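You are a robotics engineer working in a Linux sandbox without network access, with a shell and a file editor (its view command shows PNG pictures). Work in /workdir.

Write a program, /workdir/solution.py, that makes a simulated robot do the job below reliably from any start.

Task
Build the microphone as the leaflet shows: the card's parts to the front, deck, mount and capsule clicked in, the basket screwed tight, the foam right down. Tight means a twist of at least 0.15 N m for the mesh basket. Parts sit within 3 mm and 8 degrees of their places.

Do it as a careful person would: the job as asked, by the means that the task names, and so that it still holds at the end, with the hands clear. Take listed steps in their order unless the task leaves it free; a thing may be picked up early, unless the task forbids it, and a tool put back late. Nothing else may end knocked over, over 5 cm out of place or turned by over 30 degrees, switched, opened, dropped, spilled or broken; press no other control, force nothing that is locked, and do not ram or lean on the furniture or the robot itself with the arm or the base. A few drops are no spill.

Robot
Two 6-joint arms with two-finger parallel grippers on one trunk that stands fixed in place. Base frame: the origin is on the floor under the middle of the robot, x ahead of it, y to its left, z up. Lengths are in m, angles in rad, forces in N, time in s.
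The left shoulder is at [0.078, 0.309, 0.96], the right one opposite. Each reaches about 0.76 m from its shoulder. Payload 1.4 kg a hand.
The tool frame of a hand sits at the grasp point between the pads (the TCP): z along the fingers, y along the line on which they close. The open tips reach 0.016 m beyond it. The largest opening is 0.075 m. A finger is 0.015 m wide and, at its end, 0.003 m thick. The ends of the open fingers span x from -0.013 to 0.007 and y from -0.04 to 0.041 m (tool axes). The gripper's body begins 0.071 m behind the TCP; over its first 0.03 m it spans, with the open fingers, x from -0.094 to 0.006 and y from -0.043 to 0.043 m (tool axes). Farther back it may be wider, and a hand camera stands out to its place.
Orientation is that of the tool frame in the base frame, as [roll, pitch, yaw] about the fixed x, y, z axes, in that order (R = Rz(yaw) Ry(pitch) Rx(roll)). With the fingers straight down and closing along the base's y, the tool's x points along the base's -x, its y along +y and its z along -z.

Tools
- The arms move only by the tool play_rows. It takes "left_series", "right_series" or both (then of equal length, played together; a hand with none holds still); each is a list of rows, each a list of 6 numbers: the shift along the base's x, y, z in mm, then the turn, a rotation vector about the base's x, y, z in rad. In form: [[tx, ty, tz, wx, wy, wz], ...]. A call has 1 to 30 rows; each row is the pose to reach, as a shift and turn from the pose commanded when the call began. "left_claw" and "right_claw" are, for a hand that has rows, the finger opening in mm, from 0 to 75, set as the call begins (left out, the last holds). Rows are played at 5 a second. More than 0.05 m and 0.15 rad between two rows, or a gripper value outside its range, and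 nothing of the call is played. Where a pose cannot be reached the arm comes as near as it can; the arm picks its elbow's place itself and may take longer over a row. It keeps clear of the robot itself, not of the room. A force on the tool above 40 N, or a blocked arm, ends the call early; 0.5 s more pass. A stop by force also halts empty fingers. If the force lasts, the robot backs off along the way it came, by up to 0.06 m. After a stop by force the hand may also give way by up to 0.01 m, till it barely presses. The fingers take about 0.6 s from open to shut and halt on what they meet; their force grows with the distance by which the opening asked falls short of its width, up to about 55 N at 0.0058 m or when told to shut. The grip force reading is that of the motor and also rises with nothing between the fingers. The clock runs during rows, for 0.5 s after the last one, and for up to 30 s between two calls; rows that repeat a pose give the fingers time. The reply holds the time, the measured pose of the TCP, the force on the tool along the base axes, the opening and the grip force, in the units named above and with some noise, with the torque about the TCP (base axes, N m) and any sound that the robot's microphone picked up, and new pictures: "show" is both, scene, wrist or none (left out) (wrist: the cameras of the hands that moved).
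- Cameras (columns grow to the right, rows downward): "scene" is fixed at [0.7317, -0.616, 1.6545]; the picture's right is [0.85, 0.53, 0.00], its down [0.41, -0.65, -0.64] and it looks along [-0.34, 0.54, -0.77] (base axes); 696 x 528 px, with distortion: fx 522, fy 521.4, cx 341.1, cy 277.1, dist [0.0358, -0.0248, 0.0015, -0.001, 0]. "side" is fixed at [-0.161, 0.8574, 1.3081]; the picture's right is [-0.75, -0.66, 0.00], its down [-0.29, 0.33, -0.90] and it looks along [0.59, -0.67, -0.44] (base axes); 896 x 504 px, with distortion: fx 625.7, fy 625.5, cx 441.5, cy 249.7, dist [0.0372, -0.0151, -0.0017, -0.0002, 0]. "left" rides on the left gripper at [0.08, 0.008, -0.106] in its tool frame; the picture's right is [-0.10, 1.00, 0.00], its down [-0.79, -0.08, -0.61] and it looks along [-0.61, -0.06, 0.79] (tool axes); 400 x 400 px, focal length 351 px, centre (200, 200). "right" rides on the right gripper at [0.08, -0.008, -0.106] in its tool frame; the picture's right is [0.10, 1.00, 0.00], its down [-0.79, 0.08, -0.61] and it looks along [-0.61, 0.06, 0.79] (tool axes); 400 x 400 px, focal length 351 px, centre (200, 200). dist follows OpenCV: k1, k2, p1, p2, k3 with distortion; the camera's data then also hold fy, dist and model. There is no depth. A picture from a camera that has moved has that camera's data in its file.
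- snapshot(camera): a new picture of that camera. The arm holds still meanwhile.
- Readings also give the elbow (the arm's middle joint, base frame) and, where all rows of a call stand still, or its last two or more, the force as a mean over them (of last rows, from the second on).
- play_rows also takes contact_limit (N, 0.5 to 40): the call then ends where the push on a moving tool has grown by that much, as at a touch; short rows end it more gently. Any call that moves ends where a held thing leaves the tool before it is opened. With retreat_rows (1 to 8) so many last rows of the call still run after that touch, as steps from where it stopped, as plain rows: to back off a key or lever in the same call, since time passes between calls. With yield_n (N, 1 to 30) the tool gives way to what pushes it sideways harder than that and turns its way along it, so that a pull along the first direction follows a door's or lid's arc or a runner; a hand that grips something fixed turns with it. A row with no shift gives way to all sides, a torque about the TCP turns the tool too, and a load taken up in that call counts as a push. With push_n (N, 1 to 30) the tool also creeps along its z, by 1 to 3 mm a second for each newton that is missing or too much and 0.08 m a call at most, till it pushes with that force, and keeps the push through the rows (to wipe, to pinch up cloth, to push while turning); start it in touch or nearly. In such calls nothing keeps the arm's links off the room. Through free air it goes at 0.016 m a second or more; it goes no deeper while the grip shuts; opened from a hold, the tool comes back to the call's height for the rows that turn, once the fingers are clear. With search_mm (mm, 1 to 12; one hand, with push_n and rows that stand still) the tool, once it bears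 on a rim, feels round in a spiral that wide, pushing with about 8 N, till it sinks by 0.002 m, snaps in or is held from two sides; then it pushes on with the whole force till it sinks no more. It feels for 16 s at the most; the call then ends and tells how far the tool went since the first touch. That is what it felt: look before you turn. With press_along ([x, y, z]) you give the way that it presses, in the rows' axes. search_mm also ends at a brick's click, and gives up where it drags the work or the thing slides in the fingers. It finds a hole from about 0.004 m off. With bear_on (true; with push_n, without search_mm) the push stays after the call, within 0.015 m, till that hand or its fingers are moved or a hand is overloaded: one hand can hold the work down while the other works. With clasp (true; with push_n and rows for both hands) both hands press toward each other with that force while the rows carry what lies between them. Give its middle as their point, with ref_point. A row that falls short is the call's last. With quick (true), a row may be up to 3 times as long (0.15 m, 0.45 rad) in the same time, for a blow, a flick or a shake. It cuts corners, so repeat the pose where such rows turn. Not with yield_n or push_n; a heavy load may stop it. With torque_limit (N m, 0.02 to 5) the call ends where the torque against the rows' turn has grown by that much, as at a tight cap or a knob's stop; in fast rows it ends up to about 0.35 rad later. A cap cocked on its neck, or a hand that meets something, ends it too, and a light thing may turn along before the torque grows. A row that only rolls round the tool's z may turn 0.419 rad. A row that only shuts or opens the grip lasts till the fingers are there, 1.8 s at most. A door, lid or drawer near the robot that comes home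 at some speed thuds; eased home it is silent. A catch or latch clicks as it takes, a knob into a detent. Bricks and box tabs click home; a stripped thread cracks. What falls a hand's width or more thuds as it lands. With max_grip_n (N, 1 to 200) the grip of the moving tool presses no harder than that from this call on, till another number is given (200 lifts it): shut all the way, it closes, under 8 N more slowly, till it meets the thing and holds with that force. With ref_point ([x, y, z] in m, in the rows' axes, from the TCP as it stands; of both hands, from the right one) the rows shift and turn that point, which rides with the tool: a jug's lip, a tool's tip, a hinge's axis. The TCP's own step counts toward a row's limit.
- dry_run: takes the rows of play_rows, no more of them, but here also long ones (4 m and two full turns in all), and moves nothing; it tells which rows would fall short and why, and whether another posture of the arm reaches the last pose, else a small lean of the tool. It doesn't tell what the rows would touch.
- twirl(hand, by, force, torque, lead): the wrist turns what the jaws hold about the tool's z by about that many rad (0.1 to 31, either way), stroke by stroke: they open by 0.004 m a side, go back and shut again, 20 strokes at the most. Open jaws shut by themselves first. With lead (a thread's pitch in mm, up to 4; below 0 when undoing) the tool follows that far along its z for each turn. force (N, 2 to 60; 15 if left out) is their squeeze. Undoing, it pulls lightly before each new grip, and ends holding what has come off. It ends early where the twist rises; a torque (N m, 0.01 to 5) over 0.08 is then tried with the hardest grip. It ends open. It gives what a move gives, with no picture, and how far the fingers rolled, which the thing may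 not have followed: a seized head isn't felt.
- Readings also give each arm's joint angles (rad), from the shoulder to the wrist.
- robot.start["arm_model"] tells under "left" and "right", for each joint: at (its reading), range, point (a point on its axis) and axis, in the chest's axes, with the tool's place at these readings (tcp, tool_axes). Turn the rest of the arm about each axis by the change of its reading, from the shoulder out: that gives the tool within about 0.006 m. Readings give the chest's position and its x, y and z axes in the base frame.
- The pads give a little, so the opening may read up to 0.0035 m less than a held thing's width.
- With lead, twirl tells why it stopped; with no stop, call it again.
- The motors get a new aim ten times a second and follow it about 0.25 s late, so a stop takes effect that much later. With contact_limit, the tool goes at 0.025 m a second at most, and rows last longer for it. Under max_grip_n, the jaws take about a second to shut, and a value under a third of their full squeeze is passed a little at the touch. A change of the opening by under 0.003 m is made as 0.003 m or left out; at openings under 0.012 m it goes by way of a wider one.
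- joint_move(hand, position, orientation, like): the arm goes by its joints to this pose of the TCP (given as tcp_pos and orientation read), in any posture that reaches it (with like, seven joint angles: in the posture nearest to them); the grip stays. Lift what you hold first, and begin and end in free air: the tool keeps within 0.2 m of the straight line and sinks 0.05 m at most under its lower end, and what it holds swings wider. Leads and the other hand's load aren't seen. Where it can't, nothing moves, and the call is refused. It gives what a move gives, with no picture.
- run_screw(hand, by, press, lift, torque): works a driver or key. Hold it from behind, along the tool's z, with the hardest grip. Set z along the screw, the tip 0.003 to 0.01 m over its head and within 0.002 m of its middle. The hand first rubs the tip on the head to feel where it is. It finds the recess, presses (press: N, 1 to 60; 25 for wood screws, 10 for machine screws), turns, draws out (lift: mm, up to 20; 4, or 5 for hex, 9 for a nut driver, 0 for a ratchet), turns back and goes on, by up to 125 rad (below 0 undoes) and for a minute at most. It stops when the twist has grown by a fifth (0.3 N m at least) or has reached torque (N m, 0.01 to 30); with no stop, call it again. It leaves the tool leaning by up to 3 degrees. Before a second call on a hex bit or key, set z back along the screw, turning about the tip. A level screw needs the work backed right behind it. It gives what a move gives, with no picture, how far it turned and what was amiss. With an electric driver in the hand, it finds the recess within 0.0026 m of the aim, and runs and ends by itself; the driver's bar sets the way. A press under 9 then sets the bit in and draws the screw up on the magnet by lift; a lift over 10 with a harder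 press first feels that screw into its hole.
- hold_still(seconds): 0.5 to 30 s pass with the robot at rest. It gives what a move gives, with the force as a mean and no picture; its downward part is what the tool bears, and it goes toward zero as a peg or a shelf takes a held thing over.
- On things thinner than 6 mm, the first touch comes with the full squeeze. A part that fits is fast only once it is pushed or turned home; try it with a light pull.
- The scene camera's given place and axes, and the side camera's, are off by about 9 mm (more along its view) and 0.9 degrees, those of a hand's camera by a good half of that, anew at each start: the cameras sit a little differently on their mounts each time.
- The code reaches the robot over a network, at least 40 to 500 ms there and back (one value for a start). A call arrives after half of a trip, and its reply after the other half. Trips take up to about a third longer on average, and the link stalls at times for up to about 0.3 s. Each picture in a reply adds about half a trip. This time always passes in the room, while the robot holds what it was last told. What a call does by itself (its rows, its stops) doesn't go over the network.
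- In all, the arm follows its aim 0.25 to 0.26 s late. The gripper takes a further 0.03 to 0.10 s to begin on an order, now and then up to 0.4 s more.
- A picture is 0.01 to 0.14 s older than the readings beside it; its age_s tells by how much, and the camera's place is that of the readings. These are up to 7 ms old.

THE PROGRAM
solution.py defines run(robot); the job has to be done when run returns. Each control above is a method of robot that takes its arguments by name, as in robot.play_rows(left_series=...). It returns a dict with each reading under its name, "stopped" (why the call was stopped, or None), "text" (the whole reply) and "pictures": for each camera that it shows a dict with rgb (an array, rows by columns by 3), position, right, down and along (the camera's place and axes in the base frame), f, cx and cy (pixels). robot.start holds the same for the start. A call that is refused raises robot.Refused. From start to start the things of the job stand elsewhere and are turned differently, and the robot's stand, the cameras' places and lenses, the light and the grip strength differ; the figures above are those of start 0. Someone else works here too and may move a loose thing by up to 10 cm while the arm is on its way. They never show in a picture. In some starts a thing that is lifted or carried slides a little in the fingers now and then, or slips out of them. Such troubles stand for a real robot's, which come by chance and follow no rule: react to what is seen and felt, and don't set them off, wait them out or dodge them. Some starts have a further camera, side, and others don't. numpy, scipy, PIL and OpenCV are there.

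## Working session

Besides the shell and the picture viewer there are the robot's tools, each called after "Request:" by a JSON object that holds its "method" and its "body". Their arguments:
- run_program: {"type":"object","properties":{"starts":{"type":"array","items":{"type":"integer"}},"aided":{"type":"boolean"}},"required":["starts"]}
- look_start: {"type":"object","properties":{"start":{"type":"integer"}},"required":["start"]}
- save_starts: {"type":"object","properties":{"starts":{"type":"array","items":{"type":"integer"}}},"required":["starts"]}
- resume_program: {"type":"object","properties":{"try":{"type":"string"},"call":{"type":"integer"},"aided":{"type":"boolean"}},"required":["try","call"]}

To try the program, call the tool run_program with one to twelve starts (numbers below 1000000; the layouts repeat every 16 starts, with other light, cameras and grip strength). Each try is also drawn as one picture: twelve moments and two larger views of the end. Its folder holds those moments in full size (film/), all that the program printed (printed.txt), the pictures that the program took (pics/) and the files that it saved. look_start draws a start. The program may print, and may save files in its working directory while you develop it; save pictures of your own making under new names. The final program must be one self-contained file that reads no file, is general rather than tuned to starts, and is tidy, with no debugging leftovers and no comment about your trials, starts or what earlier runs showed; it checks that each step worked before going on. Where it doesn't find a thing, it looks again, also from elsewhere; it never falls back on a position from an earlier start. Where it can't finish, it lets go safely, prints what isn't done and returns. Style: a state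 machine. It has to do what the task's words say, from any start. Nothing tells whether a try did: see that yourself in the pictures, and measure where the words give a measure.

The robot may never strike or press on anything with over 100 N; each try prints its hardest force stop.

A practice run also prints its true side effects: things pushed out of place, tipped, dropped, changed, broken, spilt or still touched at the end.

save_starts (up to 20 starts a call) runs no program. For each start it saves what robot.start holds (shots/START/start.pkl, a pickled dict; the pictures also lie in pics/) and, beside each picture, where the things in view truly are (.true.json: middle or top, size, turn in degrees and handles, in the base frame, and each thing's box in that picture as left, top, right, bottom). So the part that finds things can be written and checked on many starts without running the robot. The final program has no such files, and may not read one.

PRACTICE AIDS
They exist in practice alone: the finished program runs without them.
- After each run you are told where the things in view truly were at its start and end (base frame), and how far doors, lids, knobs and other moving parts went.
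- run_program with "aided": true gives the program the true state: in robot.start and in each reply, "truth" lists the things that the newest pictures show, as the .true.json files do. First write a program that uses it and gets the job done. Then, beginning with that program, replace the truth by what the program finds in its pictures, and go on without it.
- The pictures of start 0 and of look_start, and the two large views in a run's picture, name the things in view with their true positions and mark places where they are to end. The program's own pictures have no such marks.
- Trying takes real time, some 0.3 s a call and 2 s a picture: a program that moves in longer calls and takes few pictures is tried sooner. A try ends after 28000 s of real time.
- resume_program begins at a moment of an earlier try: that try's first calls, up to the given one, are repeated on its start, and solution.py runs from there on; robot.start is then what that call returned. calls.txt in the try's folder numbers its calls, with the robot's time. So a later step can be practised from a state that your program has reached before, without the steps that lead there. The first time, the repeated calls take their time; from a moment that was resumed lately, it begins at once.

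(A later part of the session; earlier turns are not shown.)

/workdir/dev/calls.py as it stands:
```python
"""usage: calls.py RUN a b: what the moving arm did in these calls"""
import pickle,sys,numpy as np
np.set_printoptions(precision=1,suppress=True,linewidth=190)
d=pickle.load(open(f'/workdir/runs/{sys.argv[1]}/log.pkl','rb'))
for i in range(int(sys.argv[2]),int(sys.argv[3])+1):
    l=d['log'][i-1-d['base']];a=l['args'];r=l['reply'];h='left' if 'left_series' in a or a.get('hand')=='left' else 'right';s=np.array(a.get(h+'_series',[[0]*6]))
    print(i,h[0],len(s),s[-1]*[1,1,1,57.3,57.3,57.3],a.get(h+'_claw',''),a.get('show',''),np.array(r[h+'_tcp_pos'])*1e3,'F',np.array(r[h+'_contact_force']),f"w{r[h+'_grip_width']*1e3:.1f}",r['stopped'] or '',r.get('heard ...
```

```bash
cd /workdir && cat src/m3_plan.py src/mb_scout.py
```

```text
# ----------------------------------------------------------------------------- keeping clear

TABLE, MAT = 0.76, 0.769
FINGER_TIP, FINGER_FRONT = 0.0162, 0.0068
LINK_RADII = np.repeat([0.05, 0.046, 0.042, 0.043], [5, 5, 2, 1])
FINGER_LEVELS = np.array([16.2, 12, 7.5, 2.5, -3, -9, -16, -24, -33, -42, -50, -66]) / 1e3


class Block:
    """A box, or a cylinder about its z axis, that is in the way."""

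    def __init__(self, pose, half, round_=False):
        self.pose, self.half, self.round = pose, np.asarray(half, float), round_

    def moved(self, pose):
        return Block(pose @ self.pose, self.half, self.round)

    def top(self):
        return self.pose[2, 3] + np.abs(self.pose[2, :3]) @ self.half

    def skin(self):
        """Points on the block's edges and sides."""
        if self.round:
            angle = np.linspace(0, 2 * np.pi, 6 + int(self.half[0] / 0.003), endpoint=False)
            ring = np.c_[np.cos(angle), np.sin(angle)]
        else:
            ring = np.array(list(itertools.product((-1, 0, 1), repeat=2)))
        levels = np.linspace(-1, 1, 2 + int(self.half[2] / 0.015))
        return transform(self.pose, np.array([(*point, z) for point in ring for z in levels]) * self.half)

    def distance(self, points):
        local = np.abs((points - self.pose[:3, 3]) @ self.pose[:3, :3])
        if self.round:
            beyond = np.stack([norm(local[..., :2]), local[..., 2]], -1) - self.half[1:]
        else:
            beyond = local - self.half
        return norm(np.maximum(beyond, 0)) + np.minimum(beyond.max(-1), 0)


def box_between(low, high, pose=np.eye(4)):
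    low, high = np.array(low), np.array(high)
    return Block(pose @ frame((low + high) / 2), (high - low) / 2)


ROBOT_STAND = [box_between((-0.15, -0.45, 0), (0.13, 0.45, 0.91)), Block(frame((0, 0, 1)), (0.06, 0.06, 1), True)]
TABLE_TOP = box_between((0.2, -1, 0), (1.2, 1, TABLE))


def finger_back(z):
    return np.interp(z, [-0.05, -0.044, -0.035, -0.02, 0, FINGER_TIP], [-0.093, -0.073, -0.056, -0.039, -0.02, -0.007])


def finger_thickness(z):
    return np.interp(z, [-0.064, -0.0097, FINGER_TIP], [0.0295, 0.007, 0.0025])


def finger_balls(opening):
    """Points on the edges and faces of both fingers, as balls of no size in the tool frame."""
    balls = []
    for z, side in itertools.product(FINGER_LEVELS, (-1, 1)):
        for y, step in ((opening / 2, 0.016), (opening / 2 + finger_thickness(z), 0.026)):
            count = 2 + int((FINGER_FRONT - finger_back(z)) / step + 0.2)
            balls += [(x, side * y, z, 0) for x in np.linspace(finger_back(z), FINGER_FRONT, count)]
    return np.array(balls)


def hand_balls(arm):
    """Balls that cover the gripper's body and its camera, in the tool frame."""
    camera = transform(arm.mount, [0, 0, -0.011])
    balls = [(x, y, -0.075, 0.017) for x in np.linspace(-0.083, -0.005, 5) for y in (-0.03, -0.01, 0.01, 0.03)]
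    balls += [(-0.044, 0, z, 0.042) for z in (-0.115, -0.15)] + [(*camera, 0.028)]
    balls += [(*point, 0.015) for point in np.linspace([-0.005, 0, -0.125], camera, 5)[:-1]]
    return np.array(balls)


def placed_balls(arm, q, balls):
    """Centres and radii of the given tool-frame balls, followed by those that cover the arm's links."""
    tool, places, axes = chain(q)
    _, shoulder, elbow, bend, wrist, _ = np.moveaxis(places, -2, 0)
    crook = elbow + 0.057 * (bend - elbow) + 0.231 * np.cross(bend - elbow, axes[..., 2, :])
    motor = wrist - 0.066 * axes[..., 4, :]
    links = [a + (b - a) * t for a, b, steps in ((shoulder, elbow, np.linspace(0.3, 1, 4)), (crook, bend, np.linspace(0, 1, 6)),
                                                 (motor, motor + bend - wrist, (0, 0.3))) for t in steps]
    centres = np.concatenate([transform(tool, balls[:, :3]), np.stack([*links, wrist], -2)], -2)
    return transform(arm.base(), centres), np.r_[balls[:, 3], LINK_RADII]


def gap_between(centres, radii, blocks):
    """The least distance between balls and blocks, up to 5 cm."""
    gap = np.full(centres.shape[:-2], 0.05)
    for group in (radii == 0, radii > 0):
        points = centres[..., group, :]
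        middle = points.mean(-2)
        reach = norm(points - middle[..., None, :]).max(-1) + radii[group].max()
        for block in blocks:
            near = block.distance(middle) - reach < gap
            gap[near] = np.minimum(gap[near], (block.distance(points[near]) - radii[group]).min(-1))
    return gap


class Space:
    """The room as one arm meets it, with a given finger opening and load."""

    def __init__(self, arm, blocks, other=None, opening=None, load=None):
        self.arm, self.blocks = arm, blocks
        self.balls = np.vstack([finger_balls(arm.opening if opening is None else opening), hand_balls(arm)]
                               + ([] if load is None else [load]))
        self.other = other

    def gap(self, q, blocks):
        """How far the arm stays from these blocks."""
        return gap_between(*placed_balls(self.arm, q, self.balls), blocks)

    def clearance(self, q):
        """How far the arm stays from everything, the robot itself included."""
        q = np.asarray(q)
        if len(q) > 300:
            return np.concatenate([self.clearance(part) for part in np.array_split(q, 1 + len(q) // 300)])
        centres, radii = placed_balls(self.arm, q, self.balls)
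        coarse = (radii > 0) | (np.arange(len(radii)) % 4 == 0)
        outer, sizes = centres[:, coarse], radii[coarse]
        beyond_elbow = np.r_[:len(sizes) - 13, -8:0]
        own = norm(centres[:, :-13:4, None] - centres[:, None, -13:-5]) - radii[:-13:4, None] - radii[-13:-5]
        gaps = [gap_between(centres, radii, self.blocks), own.min((1, 2)) + 0.01,
                *((block.distance(outer[:, beyond_elbow]) - sizes[beyond_elbow]).min(1) - 0.025 for block in ROBOT_STAND)]
        if self.other is not None:
            apart = cdist(outer.reshape(-1, 3), self.other[0]) - self.other[1]
            gaps.append((apart.min(1).reshape(-1, len(sizes)) - sizes).min(1) - 0.012)
        return np.min(gaps, 0)

    def is_free(self, a, b, margin):
        """Whether the straight joint path keeps the margin, which may be less close to its ends."""
        t = np.linspace(0, 1, 3 + int(travel(a, b) / 0.014))
        gaps = self.clearance(a + (b - a) * t[:, None])
        along = t * travel(a, b)
        needed = np.minimum(margin, np.minimum(gaps[0] + 0.2 * along, gaps[-1] + 0.2 * along[::-1]) - 0.002)
        return bool(np.all(gaps >= needed))

    def is_bearable(self, q):
        """Whether the arm can hold its burden in these postures."""
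        return 1.1 * self.arm.burden * compliance(q, ORIGIN) < MOST_GIVE

    def exits(self, q):
        """Joint angles with the hand raised or drawn back from where it is at q."""
        pose = self.arm.pose(q)
        ways = unit([Z, -pose[:3, 2], Z - pose[:3, 2], Z - X, Z + 1.5 * Y, Z - 1.5 * Y])
        exits, room = self.arm.solve(shifted(pose, np.vstack([ways * distance for distance in (0.03, 0.07, 0.13)])))
        exits = exits[(room > 0.02) & self.is_bearable(exits)]
        return exits[self.clearance(exits) > min(self.clearance(q[None])[0] - 0.002, 0.012)]

    def route(self, start, goal, margin=0.025):
        """Corners of a free joint path from start to goal, or None."""
        if self.is_free(start, goal, margin):
            return [start, goal]
        spread = RANDOM.uniform(0.08, 0.45, (400, 1))
        vias = start + (goal - start) * RANDOM.uniform(0, 1, (400, 1)) + RANDOM.normal(size=(400, 6)) * spread
        vias += np.array([0, -0.35, 0, 0.1, 0, 0]) * RANDOM.uniform(0, 5, (400, 1)) * spread
        vias = np.clip(vias, JOINT_LOW + 0.08, JOINT_HIGH - 0.08)
        vias = vias[(self.clearance(vias) > margin + 0.003) & self.is_bearable(vias)]
        vias = vias[np.argsort(travel(start, vias) + travel(vias, goal))]
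        nodes = np.vstack([start, goal, self.exits(start), self.exits(goal), vias[:15], vias[15::12]])
        lengths = travel(nodes[:, None], nodes[None]) + 0.04
        tried = set()
        while len(tried) < 400:
            before = dijkstra(lengths, indices=0, return_predecessors=True)[1]
            if before[1] < 0:
                break
            path = [1]
            while path[-1]:
                path.append(before[path[-1]])
            for a, b in zip(path[1:], path):
                if (a, b) not in tried and not self.is_free(nodes[a], nodes[b], margin):
                    lengths[a, b] = lengths[b, a] = np.inf
                tried.add((a, b))
                if np.isinf(lengths[a, b]):
                    break
            else:
                return list(nodes[path[::-1]])
        return self.route(start, goal, margin / 2) if margin > 0.015 else None


def travel(a, b):
    """Roughly how far the hand goes between two sets of joint angles."""
    return norm((np.asarray(b) - a) * [0.5, 0.5, 0.42, 0.26, 0.2, 0.13])


def sampled(corners, step):
    """A joint path cut into rows, slower at both ends."""
    lengths = np.r_[0, np.cumsum([travel(a, b) for a, b in zip(corners, corners[1:])])]
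    t = np.linspace(0, 1, 3 + int(1.3 * lengths[-1] / step))[1:]
    along = (0.4 * t + 0.6 * t * t * (3 - 2 * t)) * lengths[-1]
    return np.stack([np.interp(along, lengths, column) for column in np.transpose(corners)], -1)


def camera_poses(arm, target, distances, pixel, count=1500):
    """Reachable joint angles at which the hand's camera has the target at that pixel, and the lines of sight."""
    azimuth = heading(target - SHOULDER[arm.hand]) + RANDOM.uniform(-1.2, 1.2, count)
    axes = tool_axes(azimuth, RANDOM.uniform(-0.5, 1.6, count), RANDOM.uniform(-1.5, 1.5, count))
    seat = arm.camera_seat()
    ray = seat[:3, :3] @ unit([*((np.array(pixel) - 200) / 351), 1])
    spot = seat[:3, 3] + ray * RANDOM.uniform(*distances, (count, 1))
    q, room = arm.solve(frame(target - (axes @ spot[..., None])[..., 0], axes))
    return q[room > 0.05], (axes @ ray)[room > 0.05]


# ----------------------------------------------------------------------------- looking round

WORKPLACE = np.array([0.45, -0.06, MAT])
SEARCHED = np.array([[-0.16, -0.42, 0], [0.13, 0.42, 0]])
SEARCH_ORDER = ("foam", "tube", "foot", "card", "basket", "deck", "capsule", "mount")


def in_open_view(cameras, points):
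    """Which points each camera pose shows beside and between its fingers, and how far off they are."""
    local = transform(inverse(cameras), points)
    u, v = np.moveaxis(local[..., :2] / np.maximum(local[..., 2:], 1e-3) * 351 + 200, -1, 0)
    inside = (local[..., 2] > 0) & (np.abs(u - 200) < 180) & (v > 20)
    return inside & ((v < 150) | ((np.abs(u - 200) < 70) & (v < 290))), norm(local)


def patch(low, high, step=0.03):
    """Points at the height of the parts, between two corners on the ground."""
    x, y = grid(*(np.linspace(a, b, 2 + int((b - a) / step)) for a, b in zip(low[:2], high[:2])))
    return np.c_[x, y, 0 * x + MAT + 0.02]


class Scout:
    """Searches the bench with the hands' cameras."""

    def __init__(self, hands):
        self.hands, self.bench, self.rig = hands, hands.bench, hands.rig

    def view_from(self, arm, q):
        self.hands.go(arm, q)
        return self.bench.views(arm)[0]

    def free_arms(self):
        """The arms that hold nothing, one after the other, each with wide fingers and the bench to itself."""
        for arm in self.rig.arms.values():
            if not arm.held:
                self.hands.get_ready(arm)
                yield arm

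    def overview(self):
        """One view from high up for each hand."""
        views = []
        for arm in self.free_arms():
            side = np.sign(SHOULDER[arm.hand][1])
            q, sight = camera_poses(arm, WORKPLACE - Y * side * 0.06, (0.42, 0.5), (200, 110), 6000)
            roll = np.abs((arm.pose(q) @ arm.camera_seat())[:, 2, 0])
            cost = roll - 3 * sight @ unit([0.3, -side, -1.1]) + 10 * (self.bench.space(arm).clearance(q) < 0.03)
            views += self.view_from(arm, q[cost.argmin()])
        return views

    def cover(self, points, count, distances=(0.27, 0.42)):
        """So many views for each free hand, which between them show these points."""
        views, seen = [], np.zeros(len(points))
        for arm in self.free_arms():
            own = np.where((points[:, 1] - points[:, 1].mean()) * np.sign(SHOULDER[arm.hand][1]) > -0.05, 1, 0.3)
            targets = points[RANDOM.choice(len(points), 24, p=own / own.sum())]
            q = np.vstack([camera_poses(arm, target, distances, (200, 95), 300)[0] for target in targets])
            q = q[self.bench.space(arm).clearance(q) > 0.03]
            cameras = arm.pose(q) @ arm.camera_seat()
            shown, far = in_open_view(cameras, points)
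            steep = cameras[:, 2, 3:] - points[:, 2] > 0.55 * far
            worth = shown * steep * np.minimum(1, np.mean(distances) / far) ** 4 * own
            for _ in range(count if len(q) else 0):
                best = (24 * worth @ 0.3 ** seen / len(points) - travel(arm.joints(), q)).argmax()
                views += self.view_from(arm, q[best])
                seen += worth[best]
                worth[travel(q[best], q) < 0.08] *= 0.3
        return views

    def nests(self, part):
        """The places off the ground where a part can be."""
        nests = [self.bench.board @ nest for nest in part.nests]
        return np.array(nests + list(part.way_home() if part.base in self.bench.built and part in self.bench.lost else ()))

    def survey(self):
        """Calibrate the arms, and find the furniture and the parts. Returns the parts that remain doubtful."""
        bench = self.bench
        views = self.overview()
        views += self.cover(transform(find_board(views), patch((-0.13, -0.39), (0.13, 0.39)) - Z * MAT), 5)
        fit, agreement = bench.calibrate(views)
        if agreement <= GOOD_CALIBRATION:
            for arm in self.rig.arms.values():
                arm.errors = Unknown(ARM_ERROR_SPREAD, ARM_ERROR_MEAN)
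            raise Trouble("the mat does not show clearly")
        fit.learn(*(arm.errors for arm in self.rig.arms.values()))
        finder = bench.finder(views, bench.parts)
        leaflet = finder.find_leaflet(bench.board)
        if leaflet.agreement > 0.6:
            bench.leaflet = leaflet.pose
            finder.accept(LEAFLET, leaflet.pose)
        corners, doubtful = transform(bench.board, SEARCHED)[:, :2], []
        for part in sorted(bench.parts, key=lambda part: SEARCH_ORDER.index(part.name)):
            sighting = finder.find(part, *corners, self.nests(part))
            part.pose = sighting.pose
            if sighting.is_sure():
                finder.accept(part.shape, part.pose)
            else:
                doubtful.append(part)
        tall = UNSEEN_ROOM[2:] if bench.leaflet is None else [block.moved(bench.leaflet) for block in LEAFLET_HULL]
        bench.furniture = [TABLE_TOP, *(block.moved(bench.board) for block in BOARD_HULL), *finder.devices(bench.board), *tall]
        return doubtful

    def locate(self, part):
        """Search for a part round its last known place, then all over the bench, then round the best guess."""
        bench, place = self.bench, part.middle()
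        wanted, sought = (bench.built, bench.microphone()) if part is bench.foot else ([part], part)
        for reach, count in ((0.14, 2), (None, 4), (0.05, 2)):
            low, high = transform(bench.board, SEARCHED * 1.1) if reach is None else (place - reach, place + reach)
            views = bench.steady(self.cover(patch(low, high), count, (0.27, 0.42) if reach is None else (0.2, 0.36)))
            sighting = bench.finder(views, wanted).find(sought, low[:2], high[:2], self.nests(part))
            place = transform(sighting.pose, sought.shape.centre)
            if sighting.is_sure():
                bench.place(part, sighting.pose)
                return
        raise Trouble(f"the {part.name} is nowhere to be seen")

    def face(self, part):
        """Bring the nearer hand's camera to see a part of the microphone from its front or back. Returns that arm."""
        arm = min(self.rig.arms.values(), key=lambda arm: norm(SHOULDER[arm.hand] - part.middle()))
        self.hands.get_ready(arm)
        other = self.rig.other(arm)
        return self.hands.watch(other, transform(part.home(), part.shape.centre), [other.pose()], self.bench.foot.pose[:3, 0])

    def tell_ends(self, part):
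        """Look at the ends of the lying mount, to see which one has the slot."""
        blocks, evidence = self.bench.blocks([part]), 0.0
        for end in (part.pose @ part.ends.flip, part.pose):
            target, options = transform(end, part.ends.patches.mean((0, 1))), []
            for arm in self.rig.arms.values():
                q, sight = camera_poses(arm, target, (0.14, 0.3), (200, 130), 4000)
                eyes = (arm.pose(q) @ arm.camera_seat())[:, :3, 3]
                lines = target + (eyes - target) * np.linspace(0.03, 0.6, 30)[:, None, None]
                open_ = np.min([block.distance(lines).min(0) for block in blocks], 0) > 0.001
                worth = -(sight @ end[:3, 2]) / norm(eyes - target) ** 2 * open_ * (Space(arm, blocks).clearance(q) > 0.025)
                options += [(worth.max(), arm, q[worth.argmax()])] if len(q) else []
            worth, arm, q = max(options, key=lambda option: option[0])
            if worth > 7:
                self.hands.get_ready(arm)
                finder = self.bench.finder(self.bench.steady(self.view_from(arm, q)), [part])
                sighting = finder.refine(part.shape, part.pose, AT_REST, FROM_AFAR)
                if sighting.agreement < GOOD_MATCH:
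                    raise Lost(part)
                evidence += part.ends.evidence(finder.views, finder.things, sighting.pose)
                if evidence > 0.6:
                    break
        if evidence < 0:
            part.pose = part.pose @ part.ends.flip
```

```bash
cd /workdir && cat dev/track.py dev/gaps.py dev/replay.py; python3 dev/calls.py runs/051_start81 76 92 | cut -c1-260
```

```text
"""usage: track.py RUN STATE: joint moves wanted and got in that state (replayed)"""
exec(open('/workdir/dev/replay.py').read().split("if __name__")[0])
np.set_printoptions(precision=0,suppress=True,linewidth=200)
job,st=job_at(sys.argv[1],sys.argv[2],False)
_f=Rig.follow
def f(self,arm,path,*a,**k):
    q0=arm.joints();lag=arm.lag.copy();_f(self,arm,path,*a,**k)
    print(BASE[0]+len(LOG),'want',(path[-1]-q0)*1e3,'got',(arm.joints()-q0)*1e3,'err',difference(arm.pose(),arm.pose(path[-1]))[:3]*1e3,'lag',lag[0]*1e3,lag[1]*1e3,'F',arm.force)
Rig.follow=f
try: getattr(job,st.value)()
except BaseException as e: print(repr(e))
print('q',job.move.arm.joints()*100)
"""usage: gaps.py RUN STATE a b [hand]: nearest modelled obstacle by call"""
exec(open('/workdir/dev/replay.py').read().split("if __name__")[0])
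job,st=job_at(sys.argv[1],sys.argv[2],False)
b=job.bench;m=job.move;arm=job.rig.arms[sys.argv[5]] if len(sys.argv)>5 else m.arm;part=job.part
d=job.robot.d
np.set_printoptions(precision=1,suppress=True,linewidth=200)
if m:
    tool=part.pose@inverse(m.turn)@m.hold
    print('tool',tool[:3,3]*1e3,'z',tool[:3,2]*100,'y',tool[:3,1]*100,'part',part.middle()*1e3)
blocks=b.blocks([part]);names=['furn%d'%k for k in range(len(b.furniture))]+[p.name for p in b.standing([part]) for _ in p.hull]+['lost']*9
own=[h.moved(part.pose) for h in part.hull]
for i in range(int(sys.argv[3]),int(sys.argv[4])):
    l=d['log'][i-d['base']];arm.read(l['reply'])
    q=arm.joints();P=arm.pose()
    sp=Space(arm,blocks);c,rad=placed_balls(arm,q,sp.balls)
    g=min((float((bl.distance(c)-rad).min()),k,int((bl.distance(c)-rad).argmin())) for k,bl in enumerate(blocks))
    print(i+1,l['name'][:5],P[:3,3]*1e3,arm.force,round(arm.opening*1e3),f'gap{g[0]*1e3:.1f} {names[g[1]]}',(sp.balls[g[2]]*1e3 if g[2]<len(sp.balls) else ('link',g[2]-len(sp.balls))),f'own{min((o.distance(c)-rad).min() for o in own)*1e3:.1f}')
"""usage: replay.py RUN [STATEFILE]: feeds a logged run's replies to the current code (as long as its calls are the same)."""
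import glob,pickle,sys,os
for _f in sorted(glob.glob('/workdir/src/m*.py')): exec(compile(open(_f).read(),_f,'exec'))
os.makedirs('/tmp/rp',exist_ok=True);os.chdir('/tmp/rp')
exec(compile(open('/workdir/dev/trace.py').read(),'trace','exec'))
class Diverged(BaseException): pass
class Replay:
    class Refused(Exception): pass
    def __init__(s,run,state=None,strict=True):
        s.d=pickle.load(open(f'/workdir/runs/{run}/log.pkl','rb'));s.n=0 if state is None else state['calls']-s.d['base'];s.strict=strict
        s.start=s.d['log'][s.n-1]['reply'] if s.n else s.d['start']
    def __getattr__(s,name):
        def f(**k):
            if s.n>=len(s.d['log']): raise Diverged('end')
            l=s.d['log'][s.n];s.n+=1
            if l['name']!=name or set(k)!=set(l['args']) or s.strict and any(np.shape(k[x])!=np.shape(l['args'][x]) for x in k): raise Diverged(s.n+s.d['base'])
            return l['reply']
        return f
def state_of(run,name): return pickle.load(open(glob.glob(f'/workdir/runs/{run}/c{name}*.state')[0],'rb'))
def job_at(run,name,strict=True):
    s=state_of(run,name);job=JOB[0]=Job(Replay(run,s,strict));return job,restore(job,s)
def play(job,state):
    try: job.run(state)
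    except Diverged as e: print('diverged',e)
if __name__=='__main__' and len(sys.argv)>1 and sys.argv[0].endswith('replay.py'):
    if len(sys.argv)>2: play(*job_at(sys.argv[1],sys.argv[2]))
    else: JOB[0]=Job(Replay(sys.argv[1]));play(JOB[0],State.SURVEY)
    print(open('/tmp/rp/trace.txt').read())Traceback (most recent call last):
  File "/workdir/dev/calls.py", line 4, in <module>
    d=pickle.load(open(f'/workdir/runs/{sys.argv[1]}/log.pkl','rb'))
                  ~~~~^^^^^^^^^^^^^^^^^^^^^^^^^^^^^^^^^^^^^^^^^^^^^
FileNotFoundError: [Errno 2] No such file or directory: '/workdir/runs/runs/051_start81/log.pkl'
```

```bash
cd /workdir && cat src/m9_choose.py
```

```text
# ----------------------------------------------------------------------------- choosing holds

LOOKING_OPENING, SPARE_OPENING, RELEASE_OPENING = 0.018, 0.007, 0.008
STANDOFF, LIFT, HOVER = 0.05, 0.04, 0.012
STROKE_STEP, STROKE_OPENING, TAMPING_OPENING = 0.1, 0.014, 0.008


def backed_off(tools, distance):
    """Tool poses drawn away from a part, half upward and half backward."""
    return shifted(tools, unit(Z - tools[..., :3, 2]) * distance)


def lean(tools):
    """How far the fingers point away from straight down."""
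    return np.arccos(np.clip(-tools[..., 2, 2], -1, 1))


class Transfer(NamedTuple):
    """An arm, a hold on a part, and where the part goes with it: to a goal on the mat, or else home.

    The hold is given for the part after one of its turns. With through it can press the part right in.
    """
    cost: float
    arm: Arm
    hold: np.ndarray
    width: float
    goal: np.ndarray = None
    turn: np.ndarray = np.eye(4)
    through: bool = False


def cheapest(moves):
    return min((move for move in moves if np.isfinite(move.cost)), key=lambda move: move.cost, default=None)


class Chooser:
    """Finds the arm and the hold for a part's next move; a part in a hand keeps both.

    With daring it uses up so many of the safety margins round the things and at the ends of the joints' ranges.
    """

    def __init__(self, bench, part, daring=0):
        self.bench, self.part, self.blocks = bench, part, bench.blocks([part])
        self.bystanders = bench.bystanders(part)
        self.holder = bench.holder(part)
        self.arms, self.holds = list(bench.rig.arms.values()), part.holds
        self.least_gap = (-0.003 if self.holder else 0.0008) - 0.0025 * daring
        self.least_room = (0.02 if self.holder else 0.08) / (1 + daring)
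        if self.holder:
            self.arms = [self.holder]
            self.holds = Holds(inverse(self.holder.grip)[None], np.array([self.holder.opening]), np.zeros(1))

    def _rate(self, arm, stages, wanted):
        """What it costs to pass through the stages, each a table of tool poses by hold with the fingers' play."""
        solved = [arm.solve(tools) for tools, _ in stages]
        room = np.min([room for _, room in solved], 0)
        failures = self.bench.failures_near(arm, stages[0][0])
        usable = wanted & (room > self.least_room) & (failures < 3)
        gap, berth = np.full((2, *room.shape), 0.02)
        for (q, _), (_, play) in zip(solved, stages):
            for width in np.unique(self.holds.widths):
                rows = usable & (self.holds.widths == width)
                if rows.any():
                    space = Space(arm, self.blocks, opening=min(width + play, WIDE_OPEN))
                    gap[rows] = np.minimum(gap[rows], space.clearance(q[rows]))
                    rows &= gap > self.least_gap
                    berth[rows] = np.minimum(berth[rows], space.gap(q[rows], self.bystanders))
            usable &= gap > self.least_gap
        cramp = 0.002 / (np.maximum(gap, 0) + 0.002) - 2000 * np.minimum(gap, 0) + 0.01 / np.maximum(berth, 0.001)
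        return np.where(usable, 0.12 / np.maximum(room, 0.02) + cramp + 4 * failures, np.inf)

    def _give(self, arm, tools, force):
        """How far the arm gives under a force along the part's axis, as a share of what the robot puts up with."""
        if not force:
            return np.zeros(tools.shape[:-2])
        return force * compliance(arm.solve(tools)[0], inverse(self.holds.poses)[:, :3, 3]) / MOST_GIVE

    def resting(self, arm, poses, wanted=True):
        """Costs of taking the part up from these poses, or of putting it down there, by pose and hold."""
        tools = poses[:, None] @ self.holds.poses
        stages = [(tools, SPARE_OPENING), (backed_off(tools, 0.012), SPARE_OPENING),
                  (backed_off(tools, 0.028), SPARE_OPENING), (backed_off(tools, STANDOFF), LOOKING_OPENING),
                  (shifted(tools, Z * LIFT), 0)]
        give = self._give(arm, tools, 1.15 * self.part.weight)
        return self._rate(arm, stages, wanted & (give < 1)) + self.holds.penalties + 0.5 * (1 + tools[..., 2, 2]) + 2 * give ** 2

    def taking(self, arm):
        return np.zeros(1) if self.holder else self.resting(arm, self.part.pose[None])[0]

    def homing(self, arm, turns, wanted=True):
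        """Costs of bringing the part to its home, by turn and hold, and which of them can press it right in."""
        part = self.part
        tools = (part.home() @ turns)[:, None] @ self.holds.poses
        upright = wanted & ((turns[:, None] @ self.holds.poses)[..., 2, 3] > part.shape.centre[2] - 0.014)
        give, costs = self._give(arm, tools, part.click), []
        for rise, allowed in ((0, upright & (lean(tools) < (0.55 if part.click else 0.75))), (part.engaged, upright)):
            low = shifted(tools, Z * rise)
            stages = [(low, 0), (low, RELEASE_OPENING), (backed_off(low, 0.04), RELEASE_OPENING),
                      (shifted(tools, Z * (part.mouths[0] + HOVER)), 0)]
            costs.append(self._rate(arm, stages, allowed) + 1.5 * np.minimum(lean(tools), 0.8) ** 2)
        through = np.isfinite(costs[0])
        return np.where(through, costs[0] + 1.5 * give ** 2, costs[1] + 5), through

    def straight_home(self, turns=None):
        turns, moves = self.part.turns if turns is None else turns, []
        for arm in self.arms:
            taking = self.taking(arm)
            costs, through = self.homing(arm, turns, np.isfinite(taking))
            turn, hold = np.unravel_index((costs + taking).argmin(), costs.shape)
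            moves.append(Transfer(costs[turn, hold] + taking[hold], arm, turns[turn] @ self.holds.poses[hold],
                                  self.holds.widths[hold], None, turns[turn], through[turn, hold]))
        return cheapest(moves)

    def to_one_of(self, poses, costs):
        """The cheapest way to put the part down in one of these poses, which have costs of their own."""
        moves = []
        for arm in self.arms if len(poses) else ():
            taking = self.taking(arm)
            total = self.resting(arm, poses, np.isfinite(taking) & np.isfinite(costs)[:, None]) + taking + costs[:, None]
            goal, hold = np.unravel_index(total.argmin(), total.shape)
            moves.append(Transfer(total[goal, hold], arm, self.holds.poses[hold], self.holds.widths[hold], poses[goal]))
        return cheapest(moves)

    def room_at(self, poses):
        """How far the part would stay from the things round it, in each of these poses on the mat."""
        raised = np.maximum(transform(poses, self.part.skin), [-1, -1, MAT + 0.004])
        return np.min([block.distance(raised).min(-1) for block in self.blocks if block.top() > MAT + 0.003], 0)

    def spots(self):
        """The part's ways of lying, each at a few places on the mat that are well apart and have room for it."""
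        x, y = grid(np.linspace(-0.06, 0.06, 5), np.linspace(-0.24, 0.24, 25))
        places = frame(transform(self.bench.board, np.c_[x, y, 0 * x]))
        chosen = []
        for attitude in attitudes(self.part, self.part.rests):
            options = places @ attitude
            corners = transform(inverse(self.bench.board) @ options, self.part.skin)
            merit = np.minimum(self.room_at(options), 0.04) - 0.1 * norm(places[:, :2, 3] - (0.35, 0))
            merit[(self.room_at(options) < 0.012) | (np.abs(corners[..., :2]) > MAT_HALF).any((1, 2))] = -np.inf
            for _ in range(8):
                if np.isfinite(merit.max()):
                    chosen.append(options[merit.argmax()])
                    merit[norm(options[:, :3, 3] - chosen[-1][:3, 3]) < 0.05] = -np.inf
        return np.reshape(chosen, (-1, 4, 4))

    def by_way_of_the_mat(self):
        """A move to a pose on the mat from which the part can go straight home, or else to a roomier one."""
        part, poses = self.part, self.spots()
        if not part.round:
            poses = (poses[:, None] @ part.turns).reshape(-1, 4, 4)
        onward = 30 + 10 * norm(poses[:, :2, 3] - (0.35, 0))
        for arm in self.arms if len(poses) else ():
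            homing = self.homing(arm, part.turns)[0].min(0)
            onward = np.minimum(onward, (self.resting(arm, poses, np.isfinite(homing)) + homing).min(1))
        return self.to_one_of(poses, onward + 2.0 * (poses[:, 2, 2] > 0.9) * (part.shape is MOUNT))

    def putting_down(self):
        """A move of the held part to a near place on the mat."""
        poses = (self.spots()[:, None] @ self.part.turns).reshape(-1, 4, 4)
        return self.to_one_of(poses, 5 * norm(poses[:, :3, 3] - self.holder.pose()[:3, 3]))

    def next_move(self):
        return self.straight_home() or self.by_way_of_the_mat()

    def tamping(self):
        """The arm and the tool pose that have the fingertips' front edges on the middle of the part's top."""
        part, options = self.part, []
        azimuth, tilt = grid(ALL_ROUND if part.round else ACROSS_WIDTH, np.radians(np.arange(15, 61, 5)))
        top = part.shape.corners[:, 2].max()
        tools = part.pose @ hold_poses(azimuth, tilt, TIP_HALF * np.cos(tilt), top + TIP_HALF * np.sin(tilt))
        for arm in self.arms:
            q, room = arm.solve(shifted(tools, Z * np.array([0.03, 0, -part.rise()])[:, None, None]))
            gaps = Space(arm, self.blocks, opening=TAMPING_OPENING).clearance(q.reshape(-1, 6)).reshape(room.shape)
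            costs = np.where((room.min(0) > 0.05) & (gaps.min(0) > 0.001), tilt + 0.05 / room.min(0), np.inf)
            options.append((costs.min(), arm, tools[costs.argmin()]))
        cost, arm, tool = min(options, key=lambda option: option[0])
        if np.isinf(cost):
            raise Trouble(f"no hand can push the {part.name}")
        return arm, tool

    def screwing_stroke(self):
        """The arm and the tool poses, relative to the part's place, for the longest clockwise stroke round it."""
        place, best = self.part.pose[:3, 3], (0.5, None, None)
        for arm, tilt in itertools.product(self.arms, np.radians(np.arange(15, 46, 5))):
            azimuths = heading(place - SHOULDER[arm.hand]) + np.arange(12, -13, -1) * STROKE_STEP
            tilts = np.full(len(azimuths), tilt)
            holds = hold_poses(azimuths, tilts, 0.013 * np.tan(tilts - 0.2), 0.027)
            q, room = arm.solve(shifted(holds, place))
            gaps = Space(arm, self.blocks, opening=self.holds.widths[0] + STROKE_OPENING).clearance(q)
            calm = np.abs(np.gradient(q[:, 1:4], axis=0)).max(1) < 0.65 * STROKE_STEP
            runs = itertools.groupby(range(len(q)), (calm & (room > 0.18) & (gaps > 0.01)).__getitem__)
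            run = max((list(run) for usable, run in runs if usable), key=len, default=[])
            if len(run) > 3:
                best = max(best, (len(run) * STROKE_STEP - 1.3 * tilt + 1.2, arm, holds[run]), key=lambda option: option[0])
        return best[1:]

    def _awkwardness(self, poses):
        """How badly the foot would stand in these poses, for the arms' reach and for room."""
        far = norm(poses[..., None, :2, 3] - np.array([SHOULDER[hand][:2] for hand in HANDS]))
        return 25 * far.max(-1) + 10 * far.min(-1) + 25 * np.maximum(0.03 - self.room_at(poses), 0)

    def _rehearse(self, foot_pose):
        """How many parts would have no way home, with the foot in this pose."""
        parts, stuck = self.bench.parts, 0
        poses = [part.pose for part in parts]
        self.part.pose = foot_pose
        for part in parts[1:]:
            move = Chooser(self.bench, part).next_move()
            stuck += 1 if move is None else 0.3 * (move.cost > 30)
            part.pose = part.home()
        for part, pose in zip(parts, poses):
            part.pose = pose
        return stuck

    def building_site(self):
        """The pose of the foot at which the arms work best: near them, and turned to suit the way the card lies."""
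        yaw = -np.pi / 2 if self.bench.parts[1].pose[2, 2] > 0.9 else np.pi / 2
        x, y = grid(np.linspace(-0.035, 0.035, 6), np.linspace(-0.1, 0.1, 15))
        poses = self.bench.board @ frame(np.c_[x, y, 0 * x], about(Z, yaw))
        poses = poses[self.room_at(poses) > 0.009]
        poses = np.vstack([poses, frame(self.part.pose[None, :3, 3], self.bench.board[:3, :3] @ about(Z, yaw))])
        tried = []
        for pose in distinct(poses[np.argsort(self._awkwardness(poses))], self.part.turns, ORIGIN, 0.025, 1, 5):
            tried.append((self._rehearse(pose), pose))
            if not tried[-1][0]:
                break
        return min(tried, key=lambda option: option[0])[1]

    def toward(self, site):
        """A move of the foot that brings it nearer to a pose; None if it is near enough or no move helps."""
        def remoteness(poses):
            return 40 * norm(poses[..., :2, 3] - site[:2, 3]) + 4 * np.abs(heading((inverse(site) @ poses)[..., :2, 0]))

        x, y, yaw = grid((-0.02, 0, 0.02), (-0.03, 0, 0.03), np.radians(np.arange(-120, 121, 15)))
        poses = nudged(site, np.c_[x, y, 0 * x, 0 * x, 0 * x, yaw])
        gains = remoteness(self.part.pose) - remoteness(poses)
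        roomy = (self.room_at(poses) > 0.009) | ((x == 0) & (y == 0))
        on_board = (np.abs(transform(inverse(self.bench.board), poses[:, :3, 3])[:, 0]) < 0.045) | ((x == 0) & (y == 0))
        return self.to_one_of(poses, np.where((gains > 0.8) & roomy & on_board, -gains, np.inf))
```

```bash
cd /workdir && export OMP_NUM_THREADS=1; python3 dev/calls.py 051_start81 76 92 | cut -c1-260; python3 dev/gaps.py 051_start81 0059_take 74 92
```

```text
76 l 4 [0.2 0.7 0.1 0.1 0.2 0.3]   [489.7  30.4 889.1] F [ 4.9 -1.4  0.8] w55.1  
77 l 4 [-0.1 -0.4 -0.1 -0.   0.  -0. ]   [488.6  30.2 888.6] F [-2.2  0.6 -0.6] w55.1  
78 l 4 [-0.1  0.2  0.5  0.1 -0.5 -0.4]   [489.   30.2 888.7] F [ 3.4 -1.9  0.8] w55.1  
79 l 4 [ 0.   0.   0.1  0.   0.  -0. ]   [486.5  32.4 887.4] F [-3.8  0.5 -0.8] w55.1  
80 l 1 [0. 0. 0. 0. 0. 0.] 0.0  [488.3  32.2 887.4] F [-3.3  0.4  0. ] w37.1  
81 l 14 [  0.1 -18.8 109.6 -10.2  -5.   -1.6]   [485.9  32.8 924.1] F [ -2.8   0.2 -14.3] w37.1  
82 l 19 [ 31.6 -28.7 101.2   3.4  -5.8  51.1]   [484.6   1.8 970.4] F [ 1.  -1.6 -9.6] w36.9 stopped in row 19 (left hand): the arm was blocked; the commanded pose is now the measured one 
83 l 1 [0. 0. 0. 0. 0. 0.]   [472.9   8.9 940.1] F [ -0.6   0.7 -11.2] w36.9  
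84 r 4 [-0.3  0.3  0.5 -0.2 -0.3 -0.1]   [ 238.3 -377.2  998.6] F [ 1.1 -1.2  0.7] w75.1  
85 l 22 [ 31.1  -8.4  40.3 -32.5 -17.5  59.5]   [474.8  10.9 895.4] F [ 0.9 -0.4 -1.9] w36.9 stopped in row 22 (left hand): the arm was blocked; the commanded pose is now the measured one 
86 l 1 [0. 0. 0. 0. 0. 0.]   [474.6  10.7 894.5] F [ 2.1  0.8 -1.2] w36.9  
87 l 26 [ 23.7  -6.7 217.7  -9.2 -13.8   2.5]   [461.   17.6 969.7] F [-0.2 -0.5 -9.3] w36.9 stopped in row 26 (left hand): the arm was blocked; the commanded pose is now the measured one 
88 l 1 [0. 0. 0. 0. 0. 0.]   [448.4  21.7 940.5] F [  0.2  -1.2 -10. ] w36.9  
89 r 4 [-0.   0.2 -0.1  0.   0.   0.1]   [ 238.1 -377.1  998.5] F [0.2 0.2 0.1] w75.1  
90 l 16 [ 43.7 -40.5  16.3 -10.7 -20.4  35. ]   [476.5 -19.4 910.3] F [ -2.5   1.7 -13.4] w36.9  
91 l 9 [  1.4  -1.8 -17.1   0.    0.   -0. ]   [479.4 -22.7 903.5] F [  2.9  -4.4 -10. ] w36.9  
92 l 5 [ 1.6  0.4 -2.3 -0.2  0.8  0. ]   [481.2 -19.3 898.7] F [ -0.3   0.  -12.1] w36.9  
tool [489.   41.4 882.3] z [-19.2 -74.1 -64.3] y [ 96.8 -25.   -0. ] part [487.8  36.9 833.6]
75 play_ [488.3  41.3 880.2] [ 0.3 -0.2 -0.2] 55 gap74.6 furn2 [  86.4    7.3 -115.6   28. ] own8.2
76 play_ [490.8  39.9 883. ] [ 4.9 -1.4  0.8] 55 gap77.9 furn2 [  86.4    7.3 -115.6   28. ] own7.0
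77 play_ [489.8  39.7 882.5] [-2.2  0.6 -0.6] 55 gap77.1 furn2 [  86.4    7.3 -115.6   28. ] own7.8
78 play_ [490.2  39.7 882.6] [ 3.4 -1.9  0.8] 55 gap77.6 furn2 [  86.4    7.3 -115.6   28. ] own7.5
79 play_ [487.5  41.9 881.5] [-3.8  0.5 -0.8] 55 gap77.3 tube [  86.4    7.3 -115.6   28. ] own7.3
80 play_ [489.4  41.7 881.5] [-3.3  0.4  0. ] 37 gap78.1 furn2 [  86.4    7.3 -115.6   28. ] own-0.1
81 play_ [487.2  41.9 918.2] [ -2.8   0.2 -14.3] 37 gap95.3 tube [  86.4    7.3 -115.6   28. ] own6.0
82 play_ [485.8  14.5 961.2] [ 1.  -1.6 -9.6] 37 gap155.3 tube [  86.4    7.3 -115.6   28. ] own49.4
83 joint [473.9  21.9 932.4] [ -0.6   0.7 -11.2] 37 gap138.2 tube [  86.4    7.3 -115.6   28. ] own20.2
84 play_ [472.7  22.2 928.8] [ 1.4 -0.7 -9.5] 37 gap136.1 tube [  86.4    7.3 -115.6   28. ] own17.4
85 play_ [475.8  25.8 885.9] [ 0.9 -0.4 -1.9] 37 gap100.5 furn1 [  6.8 -20.9  16.2   0. ] own-0.7
86 joint [475.5  25.6 885. ] [ 2.1  0.8 -1.2] 37 gap99.6 furn1 [  6.8 -20.9  16.2   0. ] own-1.2
87 play_ [461.6  31.5 962.2] [-0.2 -0.5 -9.3] 37 gap162.3 furn2 [ 6.8 20.9 16.2  0. ] own50.8
88 joint [449.   35.9 934.3] [  0.2  -1.2 -10. ] 37 gap136.5 furn2 [ 6.8 20.9 16.2  0. ] own30.4
89 play_ [446.5  36.7 931.6] [  0.6  -0.5 -10.4] 37 gap134.1 furn2 [ 6.8 20.9 16.2  0. ] own29.5
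90 play_ [478.4  -5.  904.6] [ -2.5   1.7 -13.4] 37 gap112.6 basket [  6.8 -20.9  16.2   0. ] own17.5
91 play_ [481.3  -8.1 897.5] [  2.9  -4.4 -10. ] 37 gap104.7 basket [  6.8 -20.9  16.2   0. ] own17.6
92 play_ [483.1  -4.7 892.8] [ -0.3   0.  -12.1] 37 gap102.4 basket [  6.8 -20.9  16.2   0. ] own14.3
```

```bash
cd /workdir && cat src/m8_bench.py
```

```text
# ----------------------------------------------------------------------------- the bench

UNSEEN_ROOM = [TABLE_TOP, box_between((0.29, -1, 0), (1.2, 1, 0.9)),
               box_between((0.38, 0.15, 0), (1.2, 1, 1.03)), box_between((0.38, -1, 0), (1.2, -0.4, 1.03))]
BOARD_HULL = [brick(100, 280, (-50, 0)), brick(7, 21, (0, 30)).moved(frame(RACK_PLACE)),
              brick(9, 12, (0, 11.6)).moved(frame(HOLDER_PLACE))]
LEAFLET_HULL = [brick((-8, 4), 213, (-3, 310)).moved(frame((-0.0965, 0, 0), about(Y, 0.52))), brick((-40, 88), 128, (0, 210))]
IN_HAND = np.array([0.003, 0.0005, 0.003, 0.03, 0.08, 0.03])
IN_PLACE = np.array([0.0003, 0.0003, 0.0004, 0.004, 0.004, 0.01])
SEATING = np.array([0.0007, 0.0007, 0.004, 0.03, 0.03, 0.03])
FOOT_SLIDE = np.array([0.002, 0.002, 0.0002, 0.002, 0.002, 0.03])
FROM_AFAR, FROM_NEAR = (14, 7, 4, 2.5), (7, 4, 2.5)
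GOOD_CALIBRATION = 0.42


class Match(NamedTuple):
    """How well the pictures bear out a thing's edges and its colours, from 0 to 1, and how many edge points show."""
    edges: float
    points: int
    colours: float

    @property
    def quality(self):
        return self.edges ** 0.5 * self.colours ** 0.25

    def merit(self):
        return self.edges ** 2 * np.sqrt(self.colours * self.points)


def commonest_colour(rgb):
    """The mean of those pixels whose hue is the commonest."""
    hue = np.log((rgb[:, ::2] + 4.0) / (rgb[:, 1:2] + 4.0))
    alike = np.ones(len(rgb), bool)
    for reach in (0.2, 0.12, 0.08, 0.06, 0.06):
        off = norm(hue - np.median(hue[alike], 0))
        alike = off <= max(reach, off.min())
    return rgb[alike].mean(0)


def colour_agreement(views, things):
    """For each thing, how well the pixels that should show it suit its materials."""
    pixels = COARSE_PIXELS[1::2, 1::2].reshape(-1, 2)
    sums, counts = np.zeros((2, len(things)))
    for view in views:
        _, thing, material, _ = cast(view.rays(pixels), scene_in(view, things))
        hit = thing >= 0
        sums += np.bincount(thing[hit], view.likeness(material[hit], pixels[hit, None], True)[:, 0], len(things))
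        counts += np.bincount(thing[hit], minlength=len(things))
    return sums / np.maximum(counts, 1)


class Bench:
    """What is known about the things on the bench, kept up to date from the hands' cameras."""

    def __init__(self, rig):
        self.rig = rig
        self.tint = {hand: MAT_COLOUR for hand in HANDS}
        self.board = self.leaflet = None
        self.furniture = UNSEEN_ROOM
        self.parts = kit()
        self.foot = self.parts[0]
        self.built = [self.foot]
        self.lost = []
        self.failures = []

    def holder(self, part):
        return next((arm for arm in self.rig.arms.values() if arm.held is part), None)

    def standing(self, without=()):
        """The parts whose places are known and that no hand holds."""
        return [p for p in self.parts if p.pose is not None and p not in without and not self.holder(p)]

    def beneath(self, part):
        """The built parts other than this one."""
        return [other for other in self.built if other is not part]

    def open_clips(self, part):
        """How many of the clips from the foot up to this part have not caught."""
        return sum(bool(other.click) for other in self.parts[:self.parts.index(part) + 1]) - self.rig.clips()

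    def microphone(self):
        """All that is built, as one part in the foot's frame."""
        whole = copy.copy(self.foot)
        whole.shape = Shape(*(Solid(MATERIALS[solid.material], transform(inverse(whole.pose) @ part.pose, solid.corners))
                              for part in self.built for solid in part.shape.solids))
        return whole

    def place(self, part, pose):
        """Note a part's pose; the foot takes along what is built on it."""
        for other in self.built[1:] if part is self.foot else ():
            other.pose = rigid(pose @ inverse(part.pose) @ other.pose)
        part.pose = pose

    def lose(self, part):
        if part not in self.lost:
            self.lost.append(part)

    def blocks(self, without=()):
        """All that is in the way, with room for the lost parts wherever they may have got to."""
        blocks = [block.moved(part.pose) for part in self.standing(without) for block in part.hull]
        for part in (part for part in self.lost if part not in without):
            top = max(p.pose[2, 3] + 2 * p.shape.radius for p in self.built) if part is self.foot else MAT + 0.08
            blocks.append(box_between((*(part.pose[:2, 3] - 0.13), TABLE), (*(part.pose[:2, 3] + 0.13), top)))
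        return self.furniture + blocks

    def bystanders(self, part):
        """The blocks of all that a hand has no business to come close to while it moves a part."""
        loose_parts = self.standing([part, *self.built])
        return self.furniture[2:] + [block.moved(other.pose) for other in loose_parts for block in other.hull]

    def failures_near(self, arm, tools):
        """How many attempts of this arm have gone wrong with its tool in much the same poses."""
        return sum((hand == arm.hand) & (norm((tools - tool)[..., :2, 3]) < 0.015)
                   & ((tools[..., :3, :3] * tool[:3, :3]).sum((-1, -2)) > 1 + 2 * np.cos(0.27)) for hand, tool in self.failures)

    @staticmethod
    def load(arm):
        return arm.held.balls(arm.grip) if arm.held else None

    def body(self, arm, q=None):
        """Balls that cover an arm with what it holds."""
        balls = [finger_balls(arm.opening)[::4], finger_balls(WIDE_OPEN)[::3], hand_balls(arm)]
        balls += [self.load(arm)] * bool(arm.held)
        return placed_balls(arm, arm.joints() if q is None else q, np.vstack(balls))

    def space(self, arm, without=()):
        return Space(arm, self.blocks(without), self.body(self.rig.other(arm)), load=self.load(arm))

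    def fixtures(self):
        things = [fixed(self.board, BOARD), fixed(self.board @ frame(RACK_PLACE), RACK),
                  fixed(self.board @ frame(HOLDER_PLACE), HOLDER)]
        return things if self.leaflet is None else [*things, fixed(self.leaflet, LEAFLET)]

    def finder(self, views, wanted, others=()):
        """A finder for the wanted parts among all that is known."""
        known = self.standing(wanted)
        shelves = [BOARD_HULL[0].moved(self.board)] + [p.hull[0].moved(p.pose) for p in known if p is self.foot]
        return Finder(views, [*self.fixtures(), *others, *(fixed(part.pose, part.shape) for part in known)], shelves)

    def views(self, *arms):
        """New views from these arms, and the stances of both."""
        pictures = self.rig.photograph(*arms)
        stances = {arm: Stance(arm) for arm in self.rig.arms.values()}
        return [View(stances[arm], pictures[arm.hand], self.tint[arm.hand]) for arm in arms], stances

    def find_tints(self, sights):
        """Take the colour that the mat has in each camera, half in the shade, as that camera's tint."""
        pixels = np.transpose(grid(np.arange(4, 400, 8), np.arange(4, LOWEST_ROW, 8)))
        for hand in HANDS:
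            own = [(view, things) for view, things, _ in sights if view.stance.arm.hand == hand]
            mat = np.vstack([view.rgb[pixels[:, 1], pixels[:, 0]][cast(view.rays(pixels), scene_in(view, things))[2] == 1]
                             for view, things in own])
            self.tint[hand] = commonest_colour(mat) * HALF_SHADE if len(mat) > 100 else MAT_COLOUR
            for view, _ in own:
                view.balance(self.tint[hand])

    def calibrate(self, views):
        """Find the mat, and from it and the fingers the arms' errors. Returns the fit and how well it matched."""
        board = loose(find_board(views), BOARD, [0.04, 0.04, 0, 0, 0, 0.08])
        unknowns = [u for view in views for u in view.stance.unknowns] + board.unknowns
        sights = [(view, [board, *view.fingers], []) for view in views]
        Fit([(view, [board], []) for view in views], unknowns, (120, 70))
        for _ in range(4):
            self.find_tints(sights)
            Fit(sights, unknowns, (50, 40, 25, 25))
            self.find_tints(sights)
            fit = Fit(sights, unknowns, (14, 14, 9, 6, 4, 3, 2.5))
            matches = {arm: np.median([[fit.agreement(thing, view)[0] for thing in things]
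                                       for view, things, _ in sights if view.stance.arm is arm], 0).min()
                       for arm in self.rig.arms.values()}
            if min(matches.values()) > GOOD_CALIBRATION:
                break
            min(matches, key=matches.get).errors.value[12:15] = RANDOM.normal(size=3) * ARM_ERROR_SPREAD[12:15]
        self.board = rigid(board.pose())
        return fit, min(matches.values())

    def steady(self, views):
        """Correct the places of these views by the mat."""
        board, *fixtures = self.fixtures()
        Fit([(view, [board, *view.fingers], fixtures) for view in views],
            [u for view in views for u in view.stance.unknowns], FROM_NEAR)
        return views

    def placings(self, stances, spreads):
        """Every part as a thing to fit: in a hand, on the foot, or at rest; spreads gives their freedom."""
        foot_shift = Unknown(spreads.get(self.foot, FOOT_SLIDE))
        things = {}
        for part in self.parts:
            arm = self.holder(part)
            if arm:
                things[part] = stances[arm].carrying(lambda x, grip=arm.grip: small_motion(x) @ grip,
                                                     [Unknown(spreads.get(part, IN_HAND))], part.shape)
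            elif part.pose is not None:
                spread = np.zeros(6) if part is self.foot else spreads.get(part, IN_PLACE)
                own = loose(part.pose, part.shape, spread, pivot=part.shape.centre)
                things[part] = own if part not in self.built else Placed(
                    lambda x, y, place=own.place, foot=self.foot.pose: nudged(foot, x) @ inverse(foot) @ place(y),
                    [foot_shift, *own.unknowns], part.shape)
        return things

    def _match(self, views, stances, parts, spreads, stages):
        """Fit these parts to the views. Returns their matches, the fit, and all parts as fitted things."""
        things = self.placings(stances, spreads)
        board, *fixtures = self.fixtures()
        matched, looking = [things[part] for part in parts], [view.stance for view in views]
        hiding = fixtures + [thing for part, thing in things.items() if part not in parts]
        hiding += [finger for stance in stances.values() if stance not in looking for finger in stance.fingers()]
        traced = [*matched, board, *(finger for view in views for finger in view.fingers)]
        fit = Fit([(view, traced, hiding) for view in views], [u for thing in looking + matched for u in thing.unknowns], stages)
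        colours = colour_agreement(views, traced + hiding)
        return {part: Match(*fit.agreement(thing), colour) for part, thing, colour in zip(parts, matched, colours)}, fit, things

    def _suppose(self, part, pose, stances):
        arm = self.holder(part)
        if arm:
            arm.grip = rigid(inverse(stances[arm].pose()) @ pose)
        else:
            part.pose = rigid(pose)

    def examine(self, arms, parts, spreads=None, stages=FROM_AFAR, trials=()):
        """Look from these arms and correct the poses of these parts. Returns how well each one matched.

        trials are further poses in which the first part may be.
        """
        views, stances = self.views(*arms)
        outcomes = [self._match(views, stances, parts, spreads or {}, stages)]
        if len(trials):
            finder = self.finder(views, parts[:1], [finger for stance in stances.values() for finger in stance.fingers()])
            for pose in finder.likeliest(parts[0], trials):
                self._suppose(parts[0], pose, stances)
                outcomes.append(self._match(views, stances, parts, spreads or {}, stages))
        merits = [matches[parts[0]].merit() for matches, _, _ in outcomes]
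        matches, fit, things = outcomes[np.argmax([1.1 * merits[0], *merits[1:]])]
        fit.apply()
        for arm in arms:
            arm.trim = small_motion(stances[arm].unknowns[1].value)
        for part, thing in things.items():
            self._suppose(part, thing.pose(), stances)
        part, pose = parts[0], things[parts[0]].pose()
        if part.ends and matches[part].quality > 0.7 and part.ends.evidence(views, [*self.fixtures(), *things.values()], pose) < -0.5:
            self._suppose(part, pose @ part.ends.flip, stances)
            raise Trouble(f"the {part.name} is the other way round")
        return matches
```

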